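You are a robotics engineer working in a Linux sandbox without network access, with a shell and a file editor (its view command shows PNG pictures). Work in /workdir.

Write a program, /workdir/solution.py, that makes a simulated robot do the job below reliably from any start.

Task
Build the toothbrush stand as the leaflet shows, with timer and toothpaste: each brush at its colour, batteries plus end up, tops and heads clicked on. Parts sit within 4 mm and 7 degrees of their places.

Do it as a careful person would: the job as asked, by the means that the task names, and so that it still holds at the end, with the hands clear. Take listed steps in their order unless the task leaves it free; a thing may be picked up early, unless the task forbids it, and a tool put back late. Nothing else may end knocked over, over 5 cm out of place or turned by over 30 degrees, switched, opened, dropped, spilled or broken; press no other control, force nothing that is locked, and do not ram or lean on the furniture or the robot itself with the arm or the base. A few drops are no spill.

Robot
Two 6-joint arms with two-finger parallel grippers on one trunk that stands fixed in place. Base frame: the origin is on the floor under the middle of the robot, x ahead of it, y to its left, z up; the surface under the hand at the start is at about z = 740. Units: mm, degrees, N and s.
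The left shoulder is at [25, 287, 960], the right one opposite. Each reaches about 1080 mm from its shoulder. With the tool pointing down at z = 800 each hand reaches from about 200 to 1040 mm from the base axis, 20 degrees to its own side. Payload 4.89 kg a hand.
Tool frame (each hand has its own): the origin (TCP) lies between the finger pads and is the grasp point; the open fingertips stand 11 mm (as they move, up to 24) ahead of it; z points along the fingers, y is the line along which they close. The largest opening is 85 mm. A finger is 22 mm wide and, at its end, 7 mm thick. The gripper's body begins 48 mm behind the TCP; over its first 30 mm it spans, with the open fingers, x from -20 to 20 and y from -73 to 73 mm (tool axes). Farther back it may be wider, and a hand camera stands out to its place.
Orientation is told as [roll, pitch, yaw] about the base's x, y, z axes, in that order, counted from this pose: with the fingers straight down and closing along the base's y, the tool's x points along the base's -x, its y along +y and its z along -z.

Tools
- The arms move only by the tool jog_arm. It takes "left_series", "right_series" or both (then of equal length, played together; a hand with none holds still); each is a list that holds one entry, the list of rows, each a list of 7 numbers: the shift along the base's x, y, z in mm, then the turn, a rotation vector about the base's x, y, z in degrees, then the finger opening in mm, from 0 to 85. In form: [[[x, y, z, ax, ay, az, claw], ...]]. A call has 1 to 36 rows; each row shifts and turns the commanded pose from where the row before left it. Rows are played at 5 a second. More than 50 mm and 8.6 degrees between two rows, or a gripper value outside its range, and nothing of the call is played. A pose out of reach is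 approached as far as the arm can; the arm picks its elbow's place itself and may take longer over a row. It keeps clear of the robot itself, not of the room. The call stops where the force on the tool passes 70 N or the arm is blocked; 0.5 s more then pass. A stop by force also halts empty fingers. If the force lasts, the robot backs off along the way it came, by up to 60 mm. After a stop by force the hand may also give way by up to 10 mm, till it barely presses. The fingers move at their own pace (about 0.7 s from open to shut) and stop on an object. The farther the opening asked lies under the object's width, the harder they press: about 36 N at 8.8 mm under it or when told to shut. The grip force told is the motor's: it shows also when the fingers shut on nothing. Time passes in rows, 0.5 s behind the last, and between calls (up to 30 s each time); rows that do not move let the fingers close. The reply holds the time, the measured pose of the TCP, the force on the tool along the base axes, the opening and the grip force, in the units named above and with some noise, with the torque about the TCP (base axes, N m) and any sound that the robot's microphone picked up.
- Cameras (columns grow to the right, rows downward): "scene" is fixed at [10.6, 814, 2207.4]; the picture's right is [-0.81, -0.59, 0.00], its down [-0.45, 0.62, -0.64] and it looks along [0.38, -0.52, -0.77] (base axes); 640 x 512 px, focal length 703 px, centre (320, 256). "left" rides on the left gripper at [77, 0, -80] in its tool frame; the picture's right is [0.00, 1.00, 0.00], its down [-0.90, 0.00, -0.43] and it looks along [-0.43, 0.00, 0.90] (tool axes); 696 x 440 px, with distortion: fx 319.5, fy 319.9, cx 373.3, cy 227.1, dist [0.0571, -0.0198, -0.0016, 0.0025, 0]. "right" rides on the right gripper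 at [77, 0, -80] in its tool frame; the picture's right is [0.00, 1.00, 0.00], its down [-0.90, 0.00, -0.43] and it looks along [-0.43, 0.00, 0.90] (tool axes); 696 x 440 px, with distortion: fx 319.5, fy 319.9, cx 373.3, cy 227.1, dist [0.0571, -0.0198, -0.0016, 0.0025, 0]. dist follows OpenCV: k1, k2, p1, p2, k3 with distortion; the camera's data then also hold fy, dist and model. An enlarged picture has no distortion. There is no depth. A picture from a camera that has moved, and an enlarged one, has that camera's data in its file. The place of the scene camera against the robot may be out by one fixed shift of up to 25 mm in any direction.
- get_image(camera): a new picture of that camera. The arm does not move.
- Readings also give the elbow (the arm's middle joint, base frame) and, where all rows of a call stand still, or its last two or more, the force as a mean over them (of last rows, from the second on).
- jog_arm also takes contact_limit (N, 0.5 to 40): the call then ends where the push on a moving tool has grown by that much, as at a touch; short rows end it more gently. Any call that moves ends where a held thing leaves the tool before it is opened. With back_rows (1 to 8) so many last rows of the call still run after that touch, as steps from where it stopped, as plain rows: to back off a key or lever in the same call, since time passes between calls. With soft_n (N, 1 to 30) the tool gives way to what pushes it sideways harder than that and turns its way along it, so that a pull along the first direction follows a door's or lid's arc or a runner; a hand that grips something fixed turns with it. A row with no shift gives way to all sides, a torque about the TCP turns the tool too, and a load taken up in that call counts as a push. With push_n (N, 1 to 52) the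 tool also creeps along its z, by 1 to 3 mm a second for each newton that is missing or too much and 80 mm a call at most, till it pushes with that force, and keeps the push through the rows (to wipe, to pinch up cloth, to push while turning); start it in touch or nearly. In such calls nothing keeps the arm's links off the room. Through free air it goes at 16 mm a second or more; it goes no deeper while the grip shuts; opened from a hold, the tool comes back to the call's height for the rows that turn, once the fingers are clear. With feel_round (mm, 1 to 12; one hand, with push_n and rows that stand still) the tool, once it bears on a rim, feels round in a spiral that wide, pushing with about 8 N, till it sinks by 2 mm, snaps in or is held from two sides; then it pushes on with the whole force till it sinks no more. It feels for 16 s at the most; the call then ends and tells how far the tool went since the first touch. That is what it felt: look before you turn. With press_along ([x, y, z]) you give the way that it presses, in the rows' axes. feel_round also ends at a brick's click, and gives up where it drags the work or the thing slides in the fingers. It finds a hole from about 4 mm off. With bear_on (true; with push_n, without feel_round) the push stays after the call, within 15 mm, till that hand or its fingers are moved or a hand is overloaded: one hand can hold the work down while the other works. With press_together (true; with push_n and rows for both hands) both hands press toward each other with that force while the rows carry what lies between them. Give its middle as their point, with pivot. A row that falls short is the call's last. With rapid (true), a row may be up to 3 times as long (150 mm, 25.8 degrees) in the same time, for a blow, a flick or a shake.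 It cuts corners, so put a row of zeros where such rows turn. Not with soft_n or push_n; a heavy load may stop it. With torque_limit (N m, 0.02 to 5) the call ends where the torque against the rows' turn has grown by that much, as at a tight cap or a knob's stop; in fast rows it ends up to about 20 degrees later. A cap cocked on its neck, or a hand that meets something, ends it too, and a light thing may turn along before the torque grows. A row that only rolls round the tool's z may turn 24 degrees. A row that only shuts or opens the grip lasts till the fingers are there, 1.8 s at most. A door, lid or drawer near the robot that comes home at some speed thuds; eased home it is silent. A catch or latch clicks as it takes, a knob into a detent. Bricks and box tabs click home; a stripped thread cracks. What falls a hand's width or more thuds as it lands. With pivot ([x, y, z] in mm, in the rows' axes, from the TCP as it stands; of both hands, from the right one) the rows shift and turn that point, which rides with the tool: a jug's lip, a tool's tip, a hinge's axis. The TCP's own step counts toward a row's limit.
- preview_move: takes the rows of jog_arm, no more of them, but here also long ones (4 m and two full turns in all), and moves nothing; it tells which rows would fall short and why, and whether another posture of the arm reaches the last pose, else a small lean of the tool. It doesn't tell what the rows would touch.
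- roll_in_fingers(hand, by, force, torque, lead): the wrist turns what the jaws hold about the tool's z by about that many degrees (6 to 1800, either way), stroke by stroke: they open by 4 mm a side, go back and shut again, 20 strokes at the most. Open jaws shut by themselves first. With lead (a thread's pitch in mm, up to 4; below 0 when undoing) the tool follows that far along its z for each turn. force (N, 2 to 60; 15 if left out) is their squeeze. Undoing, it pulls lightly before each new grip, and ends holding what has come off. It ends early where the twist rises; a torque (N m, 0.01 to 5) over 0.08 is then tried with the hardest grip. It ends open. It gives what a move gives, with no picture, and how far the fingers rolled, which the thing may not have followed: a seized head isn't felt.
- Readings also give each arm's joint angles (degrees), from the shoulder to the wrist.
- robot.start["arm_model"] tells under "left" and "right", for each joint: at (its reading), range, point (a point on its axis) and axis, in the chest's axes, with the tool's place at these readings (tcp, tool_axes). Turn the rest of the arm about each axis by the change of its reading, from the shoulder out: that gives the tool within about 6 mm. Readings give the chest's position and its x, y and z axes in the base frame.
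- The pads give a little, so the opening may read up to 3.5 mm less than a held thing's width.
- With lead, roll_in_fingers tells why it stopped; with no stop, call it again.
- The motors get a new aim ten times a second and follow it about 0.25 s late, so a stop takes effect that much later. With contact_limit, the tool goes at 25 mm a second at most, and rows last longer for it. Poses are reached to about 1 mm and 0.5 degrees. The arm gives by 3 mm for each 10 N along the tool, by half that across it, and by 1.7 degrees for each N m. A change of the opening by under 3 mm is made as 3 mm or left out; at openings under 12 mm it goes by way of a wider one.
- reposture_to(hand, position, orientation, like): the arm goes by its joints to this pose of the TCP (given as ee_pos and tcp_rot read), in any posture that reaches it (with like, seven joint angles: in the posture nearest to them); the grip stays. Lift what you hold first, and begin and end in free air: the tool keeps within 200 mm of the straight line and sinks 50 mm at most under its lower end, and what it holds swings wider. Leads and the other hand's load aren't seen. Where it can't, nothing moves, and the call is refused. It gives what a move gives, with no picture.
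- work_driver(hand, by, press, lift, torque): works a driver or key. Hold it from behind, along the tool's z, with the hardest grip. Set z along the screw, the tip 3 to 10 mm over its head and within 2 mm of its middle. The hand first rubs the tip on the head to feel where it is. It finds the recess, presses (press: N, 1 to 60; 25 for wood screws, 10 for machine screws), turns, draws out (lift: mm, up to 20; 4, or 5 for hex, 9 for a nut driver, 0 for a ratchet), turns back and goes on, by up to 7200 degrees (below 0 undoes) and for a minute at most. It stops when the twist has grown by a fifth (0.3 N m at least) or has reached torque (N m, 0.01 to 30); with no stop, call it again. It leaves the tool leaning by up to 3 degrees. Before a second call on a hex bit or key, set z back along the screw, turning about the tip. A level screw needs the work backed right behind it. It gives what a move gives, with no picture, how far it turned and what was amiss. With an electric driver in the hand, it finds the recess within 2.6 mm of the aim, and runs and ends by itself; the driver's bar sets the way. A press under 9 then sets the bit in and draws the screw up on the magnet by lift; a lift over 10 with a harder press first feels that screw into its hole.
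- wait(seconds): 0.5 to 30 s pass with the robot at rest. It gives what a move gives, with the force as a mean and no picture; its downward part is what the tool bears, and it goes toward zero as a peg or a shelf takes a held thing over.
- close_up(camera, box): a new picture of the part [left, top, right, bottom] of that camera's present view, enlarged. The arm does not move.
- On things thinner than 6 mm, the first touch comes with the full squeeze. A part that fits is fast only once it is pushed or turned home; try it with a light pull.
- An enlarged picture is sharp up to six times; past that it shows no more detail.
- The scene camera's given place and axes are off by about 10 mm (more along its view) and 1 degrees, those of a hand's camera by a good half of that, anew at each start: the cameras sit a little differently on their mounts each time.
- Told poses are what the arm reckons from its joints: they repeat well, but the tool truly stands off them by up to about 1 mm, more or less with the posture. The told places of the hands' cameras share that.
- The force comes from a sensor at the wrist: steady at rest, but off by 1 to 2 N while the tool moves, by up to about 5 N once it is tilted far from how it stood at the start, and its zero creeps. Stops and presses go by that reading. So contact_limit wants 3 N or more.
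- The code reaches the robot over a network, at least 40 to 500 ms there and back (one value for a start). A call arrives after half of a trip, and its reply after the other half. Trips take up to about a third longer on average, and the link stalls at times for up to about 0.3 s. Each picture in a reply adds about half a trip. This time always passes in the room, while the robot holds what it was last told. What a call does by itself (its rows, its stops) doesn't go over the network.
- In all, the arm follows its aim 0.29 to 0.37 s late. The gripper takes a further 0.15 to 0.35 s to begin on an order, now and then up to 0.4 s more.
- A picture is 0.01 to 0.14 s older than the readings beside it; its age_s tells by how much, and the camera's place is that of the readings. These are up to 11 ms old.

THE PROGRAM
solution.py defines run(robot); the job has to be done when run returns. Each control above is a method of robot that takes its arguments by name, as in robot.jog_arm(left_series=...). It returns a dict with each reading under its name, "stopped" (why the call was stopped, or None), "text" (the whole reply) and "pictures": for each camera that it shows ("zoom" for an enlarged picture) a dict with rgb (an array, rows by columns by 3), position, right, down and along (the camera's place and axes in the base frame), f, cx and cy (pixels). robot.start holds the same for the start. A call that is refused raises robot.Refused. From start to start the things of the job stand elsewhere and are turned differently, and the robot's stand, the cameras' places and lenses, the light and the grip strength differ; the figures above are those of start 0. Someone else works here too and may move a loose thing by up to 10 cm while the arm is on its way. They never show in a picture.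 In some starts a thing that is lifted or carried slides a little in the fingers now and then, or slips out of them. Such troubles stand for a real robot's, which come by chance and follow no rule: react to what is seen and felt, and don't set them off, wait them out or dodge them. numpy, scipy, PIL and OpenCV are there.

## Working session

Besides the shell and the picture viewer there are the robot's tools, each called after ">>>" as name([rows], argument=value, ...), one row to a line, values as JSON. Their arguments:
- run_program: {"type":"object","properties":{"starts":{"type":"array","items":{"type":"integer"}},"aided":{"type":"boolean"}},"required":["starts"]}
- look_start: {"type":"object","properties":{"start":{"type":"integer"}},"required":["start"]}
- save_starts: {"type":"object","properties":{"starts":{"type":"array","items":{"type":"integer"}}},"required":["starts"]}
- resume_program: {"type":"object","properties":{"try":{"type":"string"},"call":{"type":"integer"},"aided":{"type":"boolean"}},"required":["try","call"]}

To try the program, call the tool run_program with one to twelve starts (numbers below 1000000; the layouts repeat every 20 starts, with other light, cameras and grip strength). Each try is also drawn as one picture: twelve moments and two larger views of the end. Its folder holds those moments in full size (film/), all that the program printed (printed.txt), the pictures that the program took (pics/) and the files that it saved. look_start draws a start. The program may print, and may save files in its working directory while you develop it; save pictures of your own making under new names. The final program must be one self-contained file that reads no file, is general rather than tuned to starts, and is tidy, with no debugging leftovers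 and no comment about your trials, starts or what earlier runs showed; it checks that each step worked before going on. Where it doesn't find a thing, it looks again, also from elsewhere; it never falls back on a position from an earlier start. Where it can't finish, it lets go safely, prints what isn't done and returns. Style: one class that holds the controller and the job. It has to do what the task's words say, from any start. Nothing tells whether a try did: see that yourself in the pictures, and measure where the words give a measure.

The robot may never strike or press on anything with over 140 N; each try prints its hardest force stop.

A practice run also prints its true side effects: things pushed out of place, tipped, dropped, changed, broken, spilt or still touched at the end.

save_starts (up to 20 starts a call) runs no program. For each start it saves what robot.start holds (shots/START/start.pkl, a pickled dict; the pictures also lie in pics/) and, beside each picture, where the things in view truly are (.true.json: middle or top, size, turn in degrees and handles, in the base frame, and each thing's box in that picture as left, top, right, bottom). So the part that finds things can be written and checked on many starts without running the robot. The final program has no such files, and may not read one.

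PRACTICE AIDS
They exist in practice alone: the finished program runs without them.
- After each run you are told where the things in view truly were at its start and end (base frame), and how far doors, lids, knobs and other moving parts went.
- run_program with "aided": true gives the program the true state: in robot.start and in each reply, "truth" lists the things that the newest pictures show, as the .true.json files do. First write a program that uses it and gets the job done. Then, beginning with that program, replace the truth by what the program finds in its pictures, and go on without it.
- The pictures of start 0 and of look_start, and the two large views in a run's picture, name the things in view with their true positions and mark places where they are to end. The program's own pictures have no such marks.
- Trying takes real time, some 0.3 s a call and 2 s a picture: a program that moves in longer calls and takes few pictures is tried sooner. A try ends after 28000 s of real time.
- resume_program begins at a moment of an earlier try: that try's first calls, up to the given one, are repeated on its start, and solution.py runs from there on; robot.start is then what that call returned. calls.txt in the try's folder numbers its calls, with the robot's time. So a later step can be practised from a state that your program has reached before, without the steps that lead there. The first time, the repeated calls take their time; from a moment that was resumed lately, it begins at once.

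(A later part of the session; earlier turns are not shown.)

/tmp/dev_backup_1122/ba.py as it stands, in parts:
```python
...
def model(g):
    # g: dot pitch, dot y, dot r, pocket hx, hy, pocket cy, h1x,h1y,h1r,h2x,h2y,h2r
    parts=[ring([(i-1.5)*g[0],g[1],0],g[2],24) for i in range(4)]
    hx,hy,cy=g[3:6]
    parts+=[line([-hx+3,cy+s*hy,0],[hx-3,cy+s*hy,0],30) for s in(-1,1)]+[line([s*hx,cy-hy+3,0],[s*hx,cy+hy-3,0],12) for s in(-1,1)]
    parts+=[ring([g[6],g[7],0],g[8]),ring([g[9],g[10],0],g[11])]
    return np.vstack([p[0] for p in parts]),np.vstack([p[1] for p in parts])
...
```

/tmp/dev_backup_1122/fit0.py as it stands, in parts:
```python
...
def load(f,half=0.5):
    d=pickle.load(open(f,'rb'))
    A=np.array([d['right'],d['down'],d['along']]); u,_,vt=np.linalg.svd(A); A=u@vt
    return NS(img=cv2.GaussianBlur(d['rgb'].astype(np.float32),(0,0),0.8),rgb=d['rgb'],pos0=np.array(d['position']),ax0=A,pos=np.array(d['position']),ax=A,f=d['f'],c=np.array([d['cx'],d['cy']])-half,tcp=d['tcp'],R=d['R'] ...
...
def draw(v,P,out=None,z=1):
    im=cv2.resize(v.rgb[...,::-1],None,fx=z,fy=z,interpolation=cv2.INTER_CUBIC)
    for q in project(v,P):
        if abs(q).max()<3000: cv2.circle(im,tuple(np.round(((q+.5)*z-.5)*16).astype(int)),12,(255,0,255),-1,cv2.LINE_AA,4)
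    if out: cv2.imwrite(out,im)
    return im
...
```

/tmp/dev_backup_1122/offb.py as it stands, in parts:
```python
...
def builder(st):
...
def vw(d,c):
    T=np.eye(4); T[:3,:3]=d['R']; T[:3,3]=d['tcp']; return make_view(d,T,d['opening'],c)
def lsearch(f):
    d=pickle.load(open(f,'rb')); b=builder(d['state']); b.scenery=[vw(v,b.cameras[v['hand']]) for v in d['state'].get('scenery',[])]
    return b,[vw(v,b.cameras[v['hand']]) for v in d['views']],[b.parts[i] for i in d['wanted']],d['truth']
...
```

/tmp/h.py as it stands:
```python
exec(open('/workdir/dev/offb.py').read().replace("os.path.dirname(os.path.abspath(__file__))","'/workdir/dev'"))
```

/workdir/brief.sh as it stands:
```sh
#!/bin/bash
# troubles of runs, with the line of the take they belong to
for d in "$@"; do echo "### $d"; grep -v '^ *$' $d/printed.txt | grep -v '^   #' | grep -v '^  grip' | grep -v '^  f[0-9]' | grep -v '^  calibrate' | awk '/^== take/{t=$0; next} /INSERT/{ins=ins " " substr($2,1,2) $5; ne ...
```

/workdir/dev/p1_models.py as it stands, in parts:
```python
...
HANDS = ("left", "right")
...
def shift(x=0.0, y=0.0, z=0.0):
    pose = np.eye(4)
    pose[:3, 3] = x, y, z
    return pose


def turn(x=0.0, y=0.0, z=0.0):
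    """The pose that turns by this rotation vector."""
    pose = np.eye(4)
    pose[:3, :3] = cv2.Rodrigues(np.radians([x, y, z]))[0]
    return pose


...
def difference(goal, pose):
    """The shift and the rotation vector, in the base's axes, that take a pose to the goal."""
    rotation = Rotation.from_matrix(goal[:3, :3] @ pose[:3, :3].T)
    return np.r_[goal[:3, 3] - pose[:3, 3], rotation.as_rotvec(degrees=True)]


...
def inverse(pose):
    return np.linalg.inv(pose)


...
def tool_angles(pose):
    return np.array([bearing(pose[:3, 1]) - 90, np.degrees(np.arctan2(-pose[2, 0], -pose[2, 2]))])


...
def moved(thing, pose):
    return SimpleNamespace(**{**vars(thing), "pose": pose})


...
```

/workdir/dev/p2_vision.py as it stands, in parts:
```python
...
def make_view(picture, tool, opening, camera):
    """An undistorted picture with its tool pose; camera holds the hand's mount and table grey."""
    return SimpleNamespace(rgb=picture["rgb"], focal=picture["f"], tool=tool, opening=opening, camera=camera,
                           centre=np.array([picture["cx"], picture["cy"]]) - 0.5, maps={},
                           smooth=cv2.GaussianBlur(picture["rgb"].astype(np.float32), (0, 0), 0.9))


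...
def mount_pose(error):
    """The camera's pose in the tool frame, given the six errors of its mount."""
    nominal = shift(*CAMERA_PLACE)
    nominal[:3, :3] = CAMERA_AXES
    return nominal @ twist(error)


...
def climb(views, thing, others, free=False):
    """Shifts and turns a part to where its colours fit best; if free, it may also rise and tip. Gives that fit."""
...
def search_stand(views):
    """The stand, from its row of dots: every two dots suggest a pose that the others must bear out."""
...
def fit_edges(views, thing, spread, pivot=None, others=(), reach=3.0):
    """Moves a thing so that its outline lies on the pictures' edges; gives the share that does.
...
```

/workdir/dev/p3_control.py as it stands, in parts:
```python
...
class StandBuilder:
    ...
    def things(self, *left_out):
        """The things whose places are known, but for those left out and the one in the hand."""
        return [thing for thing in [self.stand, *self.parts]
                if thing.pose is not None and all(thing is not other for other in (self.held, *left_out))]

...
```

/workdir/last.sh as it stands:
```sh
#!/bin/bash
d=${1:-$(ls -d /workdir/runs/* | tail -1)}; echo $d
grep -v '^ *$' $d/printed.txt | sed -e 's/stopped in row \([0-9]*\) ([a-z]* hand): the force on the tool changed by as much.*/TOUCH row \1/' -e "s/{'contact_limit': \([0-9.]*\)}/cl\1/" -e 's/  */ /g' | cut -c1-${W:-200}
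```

>>> run_program(starts=[140,160,172,179,170,167], aided=true)

```text
start 140: the program ran to its end; ended at 1119 s after 564 calls; force stops 0; side effects: none; picture: runs/038_start140/film.png
truly, at the start (base frame, mm): stone stand middle [695.0, -113.0, 753.0], turned 62.0 degrees; white liner middle [525.0, -223.0, 756.0], turned -92.0 degrees; red brush barrel middle [810.0, 176.0, 769.0], turned 23.0 degrees; brush battery middle [562.0, 144.0, 765.0], turned -78.0 degrees; yellow brush barrel middle [486.0, -49.0, 769.0], turned 40.0 degrees; brush battery middle [540.0, 74.0, 765.0], turned -106.0 degrees; green brush barrel middle [635.0, 174.0, 769.0], turned -92.0 degrees; brush battery middle [677.0, 164.0, 765.0], turned -66.0 degrees; blue brush barrel middle [890.0, 264.0, 769.0], turned -35.0 degrees; brush battery middle [620.0, 253.0, 765.0], turned -13.0 degrees; sand timer middle [584.0, 206.0, 782.0], turned -143.0 degrees; mint toothpaste middle [525.0, -445.0, 800.0], turned 151.0 degrees; red motor top middle [593.0, -391.0, 751.0], turned 89.0 degrees; red brush head middle [810.0, -526.0, 789.0], turned -71.0 degrees; yellow motor top middle [664.0, -637.0, 751.0], turned -134.0 degrees; yellow brush head middle [796.0, -484.0, 789.0], turned -71.0 degrees
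truly, at the end (base frame, mm): stone stand middle [695.0, -113.0, 753.0], turned 62.0 degrees; white liner middle [695.0, -112.0, 762.0], turned -118.0 degrees; red brush barrel middle [655.0, -185.0, 779.0], turned 23.0 degrees; brush battery middle [681.0, -136.0, 795.0], turned -101.0 degrees; yellow brush barrel middle [681.0, -136.0, 779.0], turned 56.0 degrees; brush battery middle [655.0, -185.0, 795.0], turned -104.0 degrees; green brush barrel middle [708.0, -88.0, 779.0], turned -72.0 degrees; brush battery middle [708.0, -88.0, 795.0], turned -73.0 degrees; blue brush barrel middle [733.0, -38.0, 779.0], turned -16.0 degrees; brush battery middle [734.0, -38.0, 795.0], turned 74.0 degrees; sand timer middle [626.0, -239.0, 788.0], turned -51.0 degrees; mint toothpaste middle [763.0, 14.0, 806.0], turned 60.0 degrees; red motor top middle [655.0, -185.0, 842.0], turned -168.0 degrees; red brush head middle [657.0, -186.0, 902.0], turned 62.0 degrees; yellow motor top middle [681.0, -136.0, 842.0], turned -162.0 degrees; yellow brush head middle [683.0, -137.0, 902.0], turned 61.0 degrees

start 160: the program ran to its end; ended at 905 s after 465 calls; force stops 0; side effects: none; picture: runs/038_start160/film.png
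truly, at the start (base frame, mm): stone stand middle [695.0, -113.0, 753.0], turned 62.0 degrees; white liner middle [525.0, -223.0, 756.0], turned -92.0 degrees; red brush barrel middle [810.0, 176.0, 769.0], turned 23.0 degrees; brush battery middle [562.0, 144.0, 765.0], turned -78.0 degrees; yellow brush barrel middle [486.0, -49.0, 769.0], turned 40.0 degrees; brush battery middle [540.0, 74.0, 765.0], turned -106.0 degrees; green brush barrel middle [635.0, 174.0, 769.0], turned -92.0 degrees; brush battery middle [677.0, 164.0, 765.0], turned -66.0 degrees; blue brush barrel middle [890.0, 264.0, 769.0], turned -35.0 degrees; brush battery middle [620.0, 253.0, 765.0], turned -13.0 degrees; sand timer middle [584.0, 206.0, 782.0], turned -143.0 degrees; mint toothpaste middle [525.0, -445.0, 800.0], turned 151.0 degrees; red motor top middle [593.0, -391.0, 751.0], turned 89.0 degrees; red brush head middle [810.0, -526.0, 789.0], turned -71.0 degrees; yellow motor top middle [664.0, -637.0, 751.0], turned -134.0 degrees; yellow brush head middle [796.0, -484.0, 789.0], turned -71.0 degrees
truly, at the end (base frame, mm): stone stand middle [695.0, -113.0, 753.0], turned 62.0 degrees; white liner middle [695.0, -112.0, 762.0], turned -118.0 degrees; red brush barrel middle [656.0, -185.0, 779.0], turned 24.0 degrees; brush battery middle [655.0, -185.0, 795.0], turned -101.0 degrees; yellow brush barrel middle [681.0, -137.0, 779.0], turned 56.0 degrees; brush battery middle [733.0, -39.0, 795.0], turned -104.0 degrees; green brush barrel middle [707.0, -88.0, 779.0], turned -75.0 degrees; brush battery middle [707.0, -88.0, 795.0], turned -70.0 degrees; blue brush barrel middle [734.0, -39.0, 779.0], turned -18.0 degrees; brush battery middle [681.0, -137.0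, 795.0], turned 74.0 degrees; sand timer middle [584.0, 206.0, 782.0], turned -143.0 degrees; mint toothpaste middle [525.0, -445.0, 800.0], turned 151.0 degrees; red motor top middle [593.0, -391.0, 751.0], turned 89.0 degrees; red brush head middle [810.0, -526.0, 789.0], turned -71.0 degrees; yellow motor top middle [664.0, -637.0, 751.0], turned -134.0 degrees; yellow brush head middle [796.0, -484.0, 789.0], turned -71.0 degrees

start 172: the program ran to its end; ended at 1381 s after 703 calls; force stops 0; side effects: none; picture: runs/038_start172/film.png
truly, at the start (base frame, mm): stone stand middle [733.0, 8.0, 753.0], turned -84.0 degrees; white liner middle [539.0, -123.0, 756.0], turned 71.0 degrees; red brush barrel middle [580.0, 80.0, 769.0], turned 33.0 degrees; brush battery middle [649.0, 216.0, 765.0], turned 49.0 degrees; yellow brush barrel middle [542.0, 263.0, 769.0], turned -7.0 degrees; brush battery middle [744.0, 212.0, 765.0], turned 5.0 degrees; green brush barrel middle [667.0, 342.0, 769.0], turned -53.0 degrees; brush battery middle [751.0, 509.0, 765.0], turned 9.0 degrees; blue brush barrel middle [808.0, 250.0, 769.0], turned -167.0 degrees; brush battery middle [589.0, 422.0, 765.0], turned -22.0 degrees; sand timer middle [604.0, 216.0, 782.0], turned 124.0 degrees; mint toothpaste middle [476.0, -288.0, 800.0], turned -75.0 degrees; red motor top middle [515.0, -370.0, 751.0], turned -165.0 degrees; red brush head middle [773.0, -350.0, 789.0], turned -78.0 degrees; yellow motor top middle [566.0, -481.0, 751.0], turned 142.0 degrees; yellow brush head middle [763.0, -307.0, 789.0], turned -78.0 degrees
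truly, at the end (base frame, mm): stone stand middle [733.0, 8.0, 753.0], turned -84.0 degrees; white liner middle [734.0, 8.0, 762.0], turned 96.0 degrees; red brush barrel middle [726.0, 90.0, 779.0], turned 40.0 degrees; brush battery middle [743.0, -74.0, 795.0], turned -103.0 degrees; yellow brush barrel middle [731.0, 35.0, 779.0], turned -47.0 degrees; brush battery middle [731.0, 35.0, 795.0], turned 107.0 degrees; green brush barrel middle [737.0, -19.0, 779.0], turned -93.0 degrees; brush battery middle [726.0, 90.0, 795.0], turned 22.0 degrees; blue brush barrel middle [743.0, -74.0, 779.0], turned 150.0 degrees; brush battery middle [737.0, -20.0, 795.0], turned -5.0 degrees; sand timer middle [720.0, 151.0, 788.0], turned 70.0 degrees; mint toothpaste middle [748.0, -134.0, 806.0], turned -84.0 degrees; red motor top middle [726.0, 90.0, 842.0], turned 118.0 degrees; red brush head middle [723.0, 90.0, 902.0], turned -84.0 degrees; yellow motor top middle [731.0, 35.0, 842.0], turned 174.0 degrees; yellow brush head middle [728.0, 35.0, 902.0], turned -84.0 degrees

start 179: the program ran to its end; ended at 1414 s after 657 calls; force stops 0; side effects: none; picture: runs/038_start179/film.png
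truly, at the start (base frame, mm): stone stand middle [680.0, -149.0, 753.0], turned 93.0 degrees; white liner middle [505.0, -210.0, 756.0], turned 102.0 degrees; red brush barrel middle [502.0, -61.0, 769.0], turned 149.0 degrees; brush battery middle [699.0, 342.0, 765.0], turned -96.0 degrees; yellow brush barrel middle [579.0, 137.0, 769.0], turned 155.0 degrees; brush battery middle [585.0, 221.0, 765.0], turned -146.0 degrees; green brush barrel middle [816.0, -146.0, 769.0], turned -84.0 degrees; brush battery middle [759.0, 103.0, 765.0], turned -113.0 degrees; blue brush barrel middle [779.0, -99.0, 769.0], turned -163.0 degrees; brush battery middle [581.0, 75.0, 765.0], turned -81.0 degrees; sand timer middle [519.0, 19.0, 782.0], turned -78.0 degrees; mint toothpaste middle [434.0, -421.0, 800.0], turned 3.0 degrees; red motor top middle [604.0, -479.0, 751.0], turned -159.0 degrees; red brush head middle [750.0, -555.0, 789.0], turned -103.0 degrees; yellow motor top middle [514.0, -561.0, 751.0], turned 11.0 degrees; yellow brush head middle [761.0, -512.0, 789.0], turned -103.0 degrees
truly, at the end (base frame, mm): stone stand middle [680.0, -149.0, 753.0], turned 93.0 degrees; white liner middle [681.0, -149.0, 762.0], turned 93.0 degrees; red brush barrel middle [685.0, -231.0, 779.0], turned 150.0 degrees; brush battery middle [684.0, -231.0, 795.0], turned -104.0 degrees; yellow brush barrel middle [682.0, -176.0, 779.0], turned 113.0 degrees; brush battery middle [682.0, -176.0, 795.0], turned -137.0 degrees; green brush barrel middle [679.0, -122.0, 779.0], turned -124.0 degrees; brush battery middle [679.0, -121.0, 795.0], turned -97.0 degrees; blue brush barrel middle [676.0, -67.0, 779.0], turned 155.0 degrees; brush battery middle [676.0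, -67.0, 795.0], turned -68.0 degrees; sand timer middle [688.0, -292.0, 788.0], turned 45.0 degrees; mint toothpaste middle [674.0, -5.0, 806.0], turned -87.0 degrees; red motor top middle [685.0, -231.0, 842.0], turned -105.0 degrees; red brush head middle [687.0, -231.0, 902.0], turned 93.0 degrees; yellow motor top middle [682.0, -176.0, 842.0], turned 138.0 degrees; yellow brush head middle [685.0, -176.0, 902.0], turned 93.0 degrees

start 170: the program ran to its end; ended at 1129 s after 534 calls; force stops 0; side effects: none; picture: runs/038_start170/film.png
truly, at the start (base frame, mm): stone stand middle [548.0, 7.0, 753.0], turned -102.0 degrees; white liner middle [406.0, -25.0, 756.0], turned -99.0 degrees; red brush barrel middle [682.0, 181.0, 769.0], turned -103.0 degrees; brush battery middle [480.0, 340.0, 765.0], turned -123.0 degrees; yellow brush barrel middle [342.0, 210.0, 769.0], turned 1.0 degrees; brush battery middle [690.0, -20.0, 765.0], turned 30.0 degrees; green brush barrel middle [503.0, 261.0, 769.0], turned 25.0 degrees; brush battery middle [404.0, 314.0, 765.0], turned -169.0 degrees; blue brush barrel middle [670.0, 42.0, 769.0], turned -104.0 degrees; brush battery middle [441.0, 195.0, 765.0], turned 96.0 degrees; sand timer middle [318.0, 108.0, 782.0], turned -120.0 degrees; mint toothpaste middle [390.0, -217.0, 800.0], turned 130.0 degrees; red motor top middle [381.0, -330.0, 751.0], turned -72.0 degrees; red brush head middle [609.0, -395.0, 789.0], turned -119.0 degrees; yellow motor top middle [487.0, -501.0, 751.0], turned -144.0 degrees; yellow brush head middle [630.0, -356.0, 789.0], turned -119.0 degrees
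truly, at the end (base frame, mm): stone stand middle [548.0, 7.0, 753.0], turned -102.0 degrees; white liner middle [548.0, 7.0, 762.0], turned -102.0 degrees; red brush barrel middle [565.0, 88.0, 779.0], turned -102.0 degrees; yellow brush barrel middle [554.0, 34.0, 779.0], turned 35.0 degrees; brush battery middle [565.0, 88.0, 795.0], turned 31.0 degrees; green brush barrel middle [542.0, -20.0, 779.0], turned 62.0 degrees; blue brush barrel middle [531.0, -74.0, 779.0], turned -71.0 degrees; sand timer middle [578.0, 147.0, 788.0], turned 168.0 degrees; mint toothpaste middle [518.0, -134.0, 806.0], turned 78.0 degrees; red motor top middle [565.0, 88.0, 842.0], turned -60.0 degrees; red brush head middle [563.0, 88.0, 902.0], turned -101.0 degrees; yellow motor top middle [554.0, 34.0, 842.0], turned -174.0 degrees; yellow brush head middle [551.0, 34.0, 902.0], turned -102.0 degrees; green motor top middle [542.0, -20.0, 842.0], turned -111.0 degrees; green brush head middle [540.0, -20.0, 902.0], turned -102.0 degrees; blue motor top middle [531.0, -74.0, 842.0], turned 34.0 degrees

start 167: the program ran to its end; ended at 1186 s after 550 calls; force stops 0; side effects: none; picture: runs/038_start167/film.png
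truly, at the start (base frame, mm): stone stand middle [543.0, -55.0, 753.0], turned -90.0 degrees; white liner middle [379.0, -28.0, 756.0], turned -90.0 degrees; red brush barrel middle [688.0, -19.0, 769.0], turned 149.0 degrees; brush battery middle [530.0, 347.0, 765.0], turned 41.0 degrees; yellow brush barrel middle [648.0, 119.0, 769.0], turned -72.0 degrees; brush battery middle [496.0, 281.0, 765.0], turned -15.0 degrees; green brush barrel middle [471.0, 387.0, 769.0], turned -7.0 degrees; brush battery middle [709.0, 359.0, 765.0], turned -92.0 degrees; blue brush barrel middle [370.0, 212.0, 769.0], turned -3.0 degrees; brush battery middle [662.0, 404.0, 765.0], turned 52.0 degrees; sand timer middle [438.0, 51.0, 782.0], turned 34.0 degrees; mint toothpaste middle [410.0, -198.0, 800.0], turned 25.0 degrees; red motor top middle [441.0, -335.0, 751.0], turned -156.0 degrees; red brush head middle [672.0, -440.0, 789.0], turned -106.0 degrees; yellow motor top middle [435.0, -410.0, 751.0], turned -174.0 degrees; yellow brush head middle [684.0, -397.0, 789.0], turned -106.0 degrees
truly, at the end (base frame, mm): stone stand middle [543.0, -55.0, 753.0], turned -90.0 degrees; white liner middle [543.0, -56.0, 762.0], turned 90.0 degrees; red brush barrel middle [543.0, 26.0, 779.0], turned 147.0 degrees; brush battery middle [543.0, -138.0, 795.0], turned 49.0 degrees; yellow brush barrel middle [544.0, -28.0, 779.0], turned -25.0 degrees; brush battery middle [544.0, -28.0, 795.0], turned -14.0 degrees; green brush barrel middle [544.0, -83.0, 779.0], turned 40.0 degrees; brush battery middle [544.0, 26.0, 795.0], turned -97.0 degrees; blue brush barrel middle [543.0, -137.0, 779.0], turned -46.0 degrees; brush battery middle [544.0, -83.0, 795.0],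 turned 41.0 degrees; sand timer middle [543.0, 88.0, 788.0], turned -26.0 degrees; mint toothpaste middle [543.0, -199.0, 806.0], turned 90.0 degrees; red motor top middle [543.0, 26.0, 842.0], turned 112.0 degrees; red brush head middle [541.0, 26.0, 902.0], turned -90.0 degrees; yellow motor top middle [544.0, -28.0, 842.0], turned -173.0 degrees; yellow brush head middle [541.0, -28.0, 902.0], turned -90.0 degrees
```

```bash
cd /workdir; ./brief.sh runs/038_* | grep -v 'both ways'
```

```text
### runs/038_start140
== take top red call 239 t 434.4 wall 491
== take top yellow call 282 t 522.1 wall 622
== take top green call 322 t 608.5 wall 741
== take top blue call 381 t 731.6 wall 910
== take paste teal call 541 t 1062.6 wall 1408
The stand is complete.
wall 1477 
INS li-0.2 ba-0.2 ba-0.2 ba-0.6 ba-0.1 ba0.1 ba-0.6 ba0.4 ba-0.3 to-5.7 to-2.1 to-5.6 to-5.9 he-0.5 he-0.1 he-0.3 he-0.4 ti-0.3 pa-3.0
### runs/038_start160
== take top red call 252 t 482.3 wall 527
the red top: it is no longer there
  found top red 591,-395L
== take top red call 275 t 529.9 wall 576
the red top: it is no longer there
  found top red 591,-395L
== take top red call 297 t 572.4 wall 624
the red top: it is no longer there
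  found top red 591,-395L
== take top red call 319 t 614.9 wall 668
the red top: it is no longer there
  found top red 592,-395L
== take top red call 341 t 657.7 wall 711
the red top: it is no longer there
  found top red 591,-395L
== take top red call 363 t 700.6 wall 753
the red top: it is no longer there
  found top red 591,-395L
== take top red call 385 t 743.3 wall 796
the red top: it is no longer there
  found top red 591,-395L
== take top red call 407 t 787.0 wall 841
the red top: it is no longer there
  found top red 591,-395L
== take top red call 429 t 830.1 wall 885
the red top: it is no longer there
  found top red 591,-395L
== take top red call 451 t 872.7 wall 930
the red top: it is no longer there
Stopped: the red top could not be fitted
Not done: the red top, the yellow top, the green top, the blue top, the red head, the yellow head, the green head, the blue head, the timer, the paste
wall 962 
INS li0.2 ba0.1 ba0.3 ba0.4 ba0.4 ba-0.4 ba0.3 ba-0.4 ba-0.3
### runs/038_start167
== take top red call 241 t 488.7 wall 530
== take top yellow call 302 t 632.5 wall 713
== take top green call 362 t 773.7 wall 893
== take paste teal call 521 t 1119.2 wall 1399
The stand is complete.
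wall 1465 
INS li0.0 ba-0.1 ba-0.1 ba0.3 ba0.3 ba0.1 ba-0.3 ba0.3 ba-0.1 to-2.5 to-0.0 to-5.0 to-4.5 he-0.1 he0.0 he0.1 he0.2 ti-0.3 pa0.1
### runs/038_start170
== take top red call 235 t 455.6 wall 486
== take top yellow call 280 t 564.6 wall 640
== take top green call 325 t 671.2 wall 778
== take top blue call 365 t 756.7 wall 898
== take paste teal call 504 t 1059.4 wall 1342
The stand is complete.
wall 1410 
INS li0.3 ba0.1 ba-0.1 ba0.1 ba0.1 ba-0.3 ba-0.1 ba0.1 ba0.2 to-5.6 to-5.4 to-5.3 to-5.5 he-0.4 he-0.1 he-0.2 he-0.2 ti-0.6 pa0.0
### runs/038_start172
== take top red call 246 t 459.3 wall 502
== take top yellow call 312 t 598.5 wall 685
the yellow top: it is no longer there
  found top yel 639,-518L
== take top yellow call 334 t 642.4 wall 728
the yellow top: it slipped out of the fingers
  found top yel 694,-172L
== take top yellow call 374 t 721.6 wall 818
== take top green call 433 t 837.4 wall 972
== take top blue call 474 t 918.9 wall 1088
== take head green call 552 t 1080.3 wall 1339
the green head: it slipped out of the fingers
  found head gre 698,-264L
== take head green call 577 t 1122.9 wall 1390
== take paste teal call 676 t 1321.5 wall 1659
The stand is complete.
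wall 1724 
INS li0.3 ba-0.8 ba-0.4 ba-0.2 ba0.3 ba0.3 ba0.4 ba0.1 ba-0.2 to-4.8 to-5.0 to-4.9 to-4.7 he0.2 he0.2 he0.7 he-0.1 ti-0.4 pa0.5
### runs/038_start179
== take battery purple call 159 t 314.5 wall 330
the battery of the red brush: the hand cannot get to its place with this grip
  found batt pur 792,5
== take top red call 276 t 558.9 wall 609
== take top yellow call 321 t 657.8 wall 742
== take top green call 362 t 746.5 wall 869
the green top: it is no longer there
  found top gre 525,-312L
== take top green call 384 t 793.4 wall 919
== take top blue call 427 t 887.4 wall 1052
== take head red call 470 t 982.1 wall 1189
the red head: the hand cannot get to its place with this grip
  found head red 694,-393
== take head yellow call 522 t 1101.8 wall 1337
the yellow head: the hand cannot get to its place with this grip
  found head yel 673,-394
== take paste teal call 635 t 1355.5 wall 1709
The stand is complete.
wall 1778 
INS li-0.3 ba-0.1 ba-0.2 ba0.0 ba0.3 ba-0.4 ba0.1 ba-0.6 ba0.1 to-6.4 to-6.3 to-5.3 to-6.0 he1.1 he0.2 he-0.5 he-0.5 ti-0.6 pa-0.2
```

```bash
cd /workdir; W=230 ./last.sh runs/038_start160 | sed -n '/== take top red/,$p' | head -14; grep -h '_grasp_top' runs/038_*/printed.txt | awk '{print $3}' | sort -n | tr '\n' ' '; ls runs/038_start160/*grasp_top* | head -4; grep -B3 'no longer there' runs/038_start17[29]/printed.txt | cut -c1-250
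```

```text
== take top red call 252 t 482.3 wall 527
 both ways 3 score 0.48 [0.0, 0.0, 0.0]
 f037_grasp_top_red share 0.26 moved [ 1.71 1.15 0.14 -0.05 0. 0.27] at [ 591.79 -435.64 747.49] vs truth [-0.41 -3.16 -4.42] yaw -90.4/89.0 tilt 91.3/91
the red top: it is no longer there
 found top red 591,-395L
== take top red call 275 t 529.9 wall 576
 both ways 3 score 0.49 [0.0, 0.0, 0.0]
 f038_grasp_top_red share 0.27 moved [ 2.8 1.08 0.13 -0.04 0.01 0.77] at [ 593.38 -436.04 747.17] vs truth [ 0.65 -3.63 -6.44] yaw -93.6/89.0 tilt 93.6/91
the red top: it is no longer there
 found top red 591,-395L
== take top red call 297 t 572.4 wall 624
 both ways 3 score 0.49 [0.0, 0.0, 0.0]
 f039_grasp_top_red share 0.31 moved [ 3.27 1.27 0.22 -0.1 0. 1.05] at [ 593.39 -435.51 747.69] vs truth [ 0.67 -3.03 -4.35] yaw -93.4/89.0 tilt 91.4/91
the red top: it is no longer there
0.05 0.08 0.22 0.24 0.25 0.25 0.25 0.26 0.27 0.27 0.27 0.31 0.87 0.88 0.88 0.88 0.89 0.89 0.89 0.89 0.90 0.90 0.90 0.90 0.91 0.91 0.92 0.92 0.92 0.92 0.92 0.93 0.93 0.93 0.94 0.95 0.95 0.96 0.96 0.96 0.96 0.96 0.96 0.96 0.96 0.96 0.96 0.97 0.97 0.97 0.97 0.97 0.97 0.98 0.98 0.98 0.98 0.98 0.98 runs/038_start160/f037_grasp_top_red.jpg
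runs/038_start160/f037_grasp_top_red.pkl
runs/038_start160/f038_grasp_top_red.jpg
runs/038_start160/f038_grasp_top_red.pkl
runs/038_start172/printed.txt-== take top yellow call 312 t 598.5 wall 685
runs/038_start172/printed.txt-  both ways 3 score 0.83  [0.0, 0.0, 0.0]
runs/038_start172/printed.txt-  f043_grasp_top_yellow share 0.05 moved [ 0.29  0.65  0.05 -0.03 -0.03  0.24] at [ 599.26 -506.81  751.79] vs truth [-72.31  35.87  -0.52] yaw -37.8/-124.0 tilt 91.8/91
runs/038_start172/printed.txt:the yellow top: it is no longer there
--
runs/038_start179/printed.txt-== take top green call 362 t 746.5 wall 869
runs/038_start179/printed.txt-  both ways 3 score 0.87  [0.0, 0.0, 0.0]
runs/038_start179/printed.txt-  f049_grasp_top_green share 0.08 moved [ 1.04 -0.42  0.18  0.1   0.01 -0.53] at [ 513.52 -354.74  752.57] 
runs/038_start179/printed.txt:the green top: it is no longer there
```

```bash
cd /workdir; ls runs/038_start160/both*; cat > /tmp/t40.py <<'E'
exec(open('/tmp/h.py').read())
d=pickle.load(open(sorted(glob.glob('/workdir/runs/038_start160/both_*'))[0],'rb')); b=builder(d['state']); part=b.parts[d['index']]
views=[vw(v,b.cameras[v['hand']]) for v in d['views']]
print([t for t in d['truth'] if 'red motor' in t['name']])
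print('after',part.pose[:3,3],part.pose[:3,2],'before',d['before']['pose'][:3,3],d['before']['pose'][:3,2])
ims=[draw(v,[part]) for v in views]+[cv2.imread('/workdir/runs/038_start160/f037_grasp_top_red.jpg')]
cv2.imwrite('/tmp/o.png',np.vstack([np.hstack(ims[:2]),np.hstack(ims[2:])]))
p=moved(part,d['before']['pose'])
for pose, free in itertools.product([p.pose, p.pose @ shift(z=p.model.height) @ turn(x=180)], (False, True)):
    t=moved(p,pose); c=climb(views,t,b.things(part),free); a=t.pose[:3,3].copy(); s=[]
    for reach in (6.,3.): s.append(fit_edges(views,t,[3,3,3,6,6,6],others=b.things(part),reach=reach))
    print(free,c,s,a,t.pose[:3,3],t.pose[:3,2])
E
python /tmp/t40.py; grep calibrate runs/038_start1[46]0/printed.txt
```

```text
runs/038_start160/both_262.pkl
runs/038_start160/both_284.pkl
runs/038_start160/both_306.pkl
runs/038_start160/both_328.pkl
runs/038_start160/both_350.pkl
runs/038_start160/both_372.pkl
runs/038_start160/both_394.pkl
runs/038_start160/both_416.pkl
runs/038_start160/both_438.pkl
runs/038_start160/both_460.pkl
[{'name': 'red motor top', 'centre': [593.0, -391.0, 751.0], 'size': [23.0, 23.0, 83.0], 'yaw': 89.0, 'tilt': 91, 'foot_top_z': [739.0, 763.0]}]
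after [ 590.08 -436.8   747.35] [ 0.02  1.   -0.02] before [ 590.3  -436.56  751.5 ] [ 0.02  1.   -0.02]
False 0.8907458518182763 [0.5076923076923077, 0.48554913294797686] [ 589.6  -435.56  751.5 ] [ 590.08 -436.79  747.34] [ 0.02  1.   -0.01]
True 0.9254690424931359 [0.48940269749518306, 0.5038461538461538] [ 590.3 -436.4  750.5] [ 590.08 -436.8   747.35] [ 0.02  1.   -0.02]
False 0.19674520496930525 [0.17533718689788053, 0.20075046904315197] [ 585.22 -364.26  750.05] [ 584.19 -361.06  744.95] [ 0.2  -0.97  0.13]
True 0.8430535134064168 [0.3313840155945419, 0.3798449612403101] [ 587.41 -374.59  760.95] [ 588.6  -373.48  748.47] [ 0.07 -1.   -0.04]
runs/038_start140/printed.txt:  calibrate 10 q 0.92 mount [-3.29 -0.36 -3.3  -0.36 -0.25  0.18] stand [ 694.91 -112.68  740.  ] 61.65
runs/038_start140/printed.txt:  calibrate 10 q 0.93 mount [  7.22   0.49 -11.48   0.24  -0.06   0.49] stand [ 694.89 -111.57  740.  ] 61.60
runs/038_start160/printed.txt:  calibrate 10 q 0.88 mount [-3.36 -0.51 13.9  -0.45 -0.3   0.39] stand [ 692.64 -116.45  740.  ] 61.51
runs/038_start160/printed.txt:  calibrate 10 q 0.94 mount [-1.98 -1.47 -4.31 -0.21 -0.3  -0.55] stand [ 694.88 -112.47  740.  ] 61.63
```

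View /tmp/o.png

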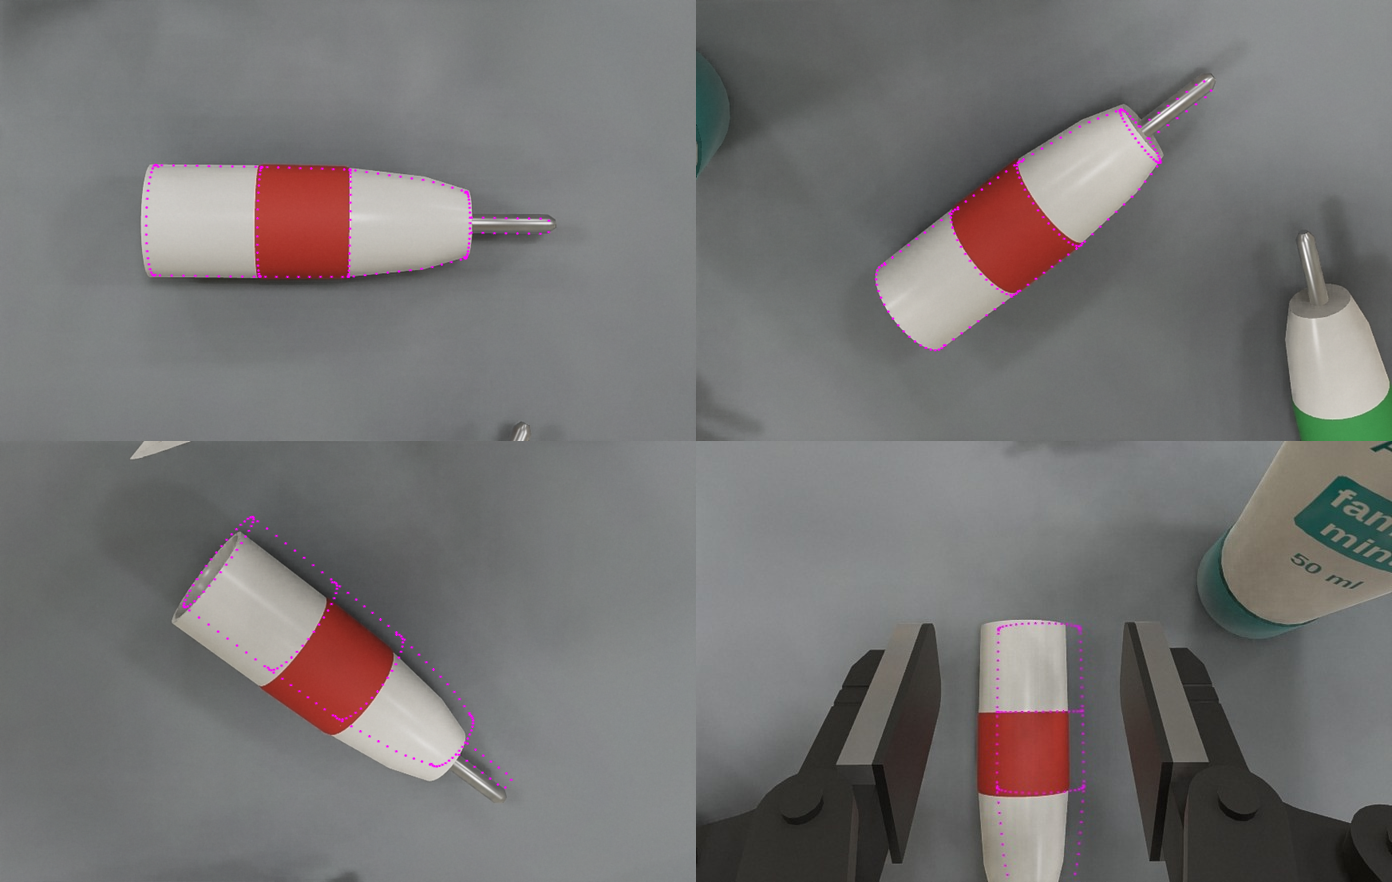

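```bash
cd /workdir; grep -l calibrate /tmp/t*.py | xargs ls -t | head -3; cat $(grep -l calibrate /tmp/t*.py | xargs ls -t | head -1); ls runs/038_start160/pics | head -50 | tr '\n' ' '; cat runs/038_start160/pics/$(ls runs/038_start160/pics | grep json | sed -n 12p)
```

```text
runs
solution.py
dev
000_left.json 000_left.png 000_right.json 000_right.png 000_scene.json 000_scene.png 005_zoom.json 005_zoom.png 009_zoom.json 009_zoom.png 012_zoom.json 012_zoom.png 016_zoom.json 016_zoom.png 021_zoom.json 021_zoom.png 025_zoom.json 025_zoom.png 029_zoom.json 029_zoom.png 032_zoom.json 032_zoom.png 036_zoom.json 036_zoom.png 040_zoom.json 040_zoom.png 043_zoom.json 043_zoom.png 047_zoom.json 047_zoom.png 051_zoom.json 051_zoom.png 054_zoom.json 054_zoom.png 058_zoom.json 058_zoom.png 062_zoom.json 062_zoom.png 067_zoom.json 067_zoom.png 071_zoom.json 071_zoom.png 074_zoom.json 074_zoom.png 078_zoom.json 078_zoom.png 082_zoom.json 082_zoom.png 085_zoom.json 085_zoom.png {"position": [680.1, -59.5, 1050.2], "right": [0.9853, 0.1707, -0.0013], "down": [0.1681, -0.9688, 0.1821], "along": [0.0299, -0.1796, -0.9833], "f": 327.4, "cx": 375.2, "cy": 226.4, "age_s": 0.091}cat: runs: Is a directory
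```

```bash
cd /workdir; cat > /tmp/cal.py <<'E'
exec(open('/tmp/h.py').read())
def cal_views(d):
    """far and close views of the right and left hand, from the pics of a run"""
    sf=sorted(glob.glob(d+'/search_*.pkl'),key=lambda f:int(f.split('_')[-1][:-4]))[0]; last=int(sf.split('_')[-1][:-4])
    b,views,_,truth=lsearch(sf); pics=[]
    for f in sorted(glob.glob(d+'/pics/*_zoom.json')):
        n=int(os.path.basename(f).split('_')[0])
        if n>last: continue
        j=json.load(open(f)); C=shift(*j['position']); U,_,V=np.linalg.svd(np.array([j['right'],j['down'],j['along']]).T); C[:3,:3]=U@V
        pics.append((n,j,C,cv2.imread(f[:-4]+'png')[...,::-1].copy()))
    pics.sort(key=lambda p:p[0])
    told={'left':inverse(views[0].tool)@pics[0][2],'right':inverse(views[4].tool)@pics[4][2]}
    out={h:[v for v in views[:8] if v.camera is b.cameras[h]] for h in HANDS}; close={h:[] for h in HANDS}
    hand='right'
    for n,j,C,rgb in pics[8:]:
        if j['f']>345: hand='left'; continue
        close[hand].append(make_view(dict(rgb=rgb,**j),C@inverse(told[hand]),85.,b.cameras[hand]))
    return b,out,close,told,truth
E
cat > /tmp/t41.py <<'E'
exec(open('/tmp/cal.py').read())
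b,far,close,told,truth=cal_views('/workdir/runs/038_start160')
for h in HANDS: print(h,len(close[h]),difference(told[h],mount_pose(np.zeros(6))))
print(truth[0])
h='right'; b.cameras[h].mount=mount_pose(np.zeros(6)); start=search_stand(close[h][-2:])[1]; print(start[:3,3]); ims=[]
for v in close[h]+far[h]:
    s,p=search_stand([v]); a=moved(b.stand,p); q=-1
    if p is not None: d0=difference(p,start); q=fit_edges([v],a,[3,3,10,1.5,1.5,1.5],reach=4.0); print(tool_angles(v.tool),'%.2f %.2f'%(s,q),d0,a.pose[:3,3]); ims.append(draw(v,[a]))
    else: print(tool_angles(v.tool),None); ims.append(draw(v,[]))
cv2.imwrite('/tmp/o.png',np.vstack([np.hstack(ims[:2]),np.hstack(ims[2:4]),np.hstack(ims[4:6])]))
E
python /tmp/t41.py
```

```text
left 1 [ 0.38 -0.6   0.84  0.08  0.02  0.01]
right 6 [-0.98  0.2   0.99  0.04  0.02  0.02]
{'name': 'stone stand', 'centre': [695.0, -113.0, 753.0], 'size': [350.0, 80.0, 26.0], 'yaw': 62.0, 'tilt': 0, 'foot_top_z': [740.0, 766.0]}
[ 695.99 -116.59  740.  ]
[-80.16 -14.97] 0.70 0.43 [-3.47  3.11  0.    0.    0.   -0.23] [ 693.28 -110.86  746.29]
[-10.25 -22.11] 0.58 0.41 [-0.51  0.02  0.    0.    0.   -0.05] [ 695.11 -117.29  739.49]
[-0.39 -5.12] 0.65 0.52 [-1.45 -4.24  0.    0.    0.   -0.09] [ 693.84 -118.29  744.94]
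[ 79.96 -15.23] 0.70 0.54 [ 4.67  1.12  0.    0.    0.   -0.2 ] [ 700.53 -112.41  742.18]
[ 29.88 -10.08] 0.59 0.44 [ 1.19 -4.25  0.    0.    0.   -0.15] [ 696.21 -118.07  744.49]
[ -0.23 -19.98] 0.76 0.92 [0. 0. 0. 0. 0. 0.] [ 691.87 -117.27  753.65]
[ 0.  -9.9] None
[ 0.1 -9.9] 0.59 0.97 [-6.21  8.32  0.    0.    0.   -0.32] [ 687.21 -115.5   749.75]
[ 0.  -9.9] 0.88 0.94 [-2.99  1.3   0.    0.    0.   -0.09] [ 688.89 -117.63  752.28]
[ 0.  -9.9] 0.83 0.95 [ 3.15  2.33  0.    0.    0.   -0.07] [ 692.97 -115.73  747.13]
```

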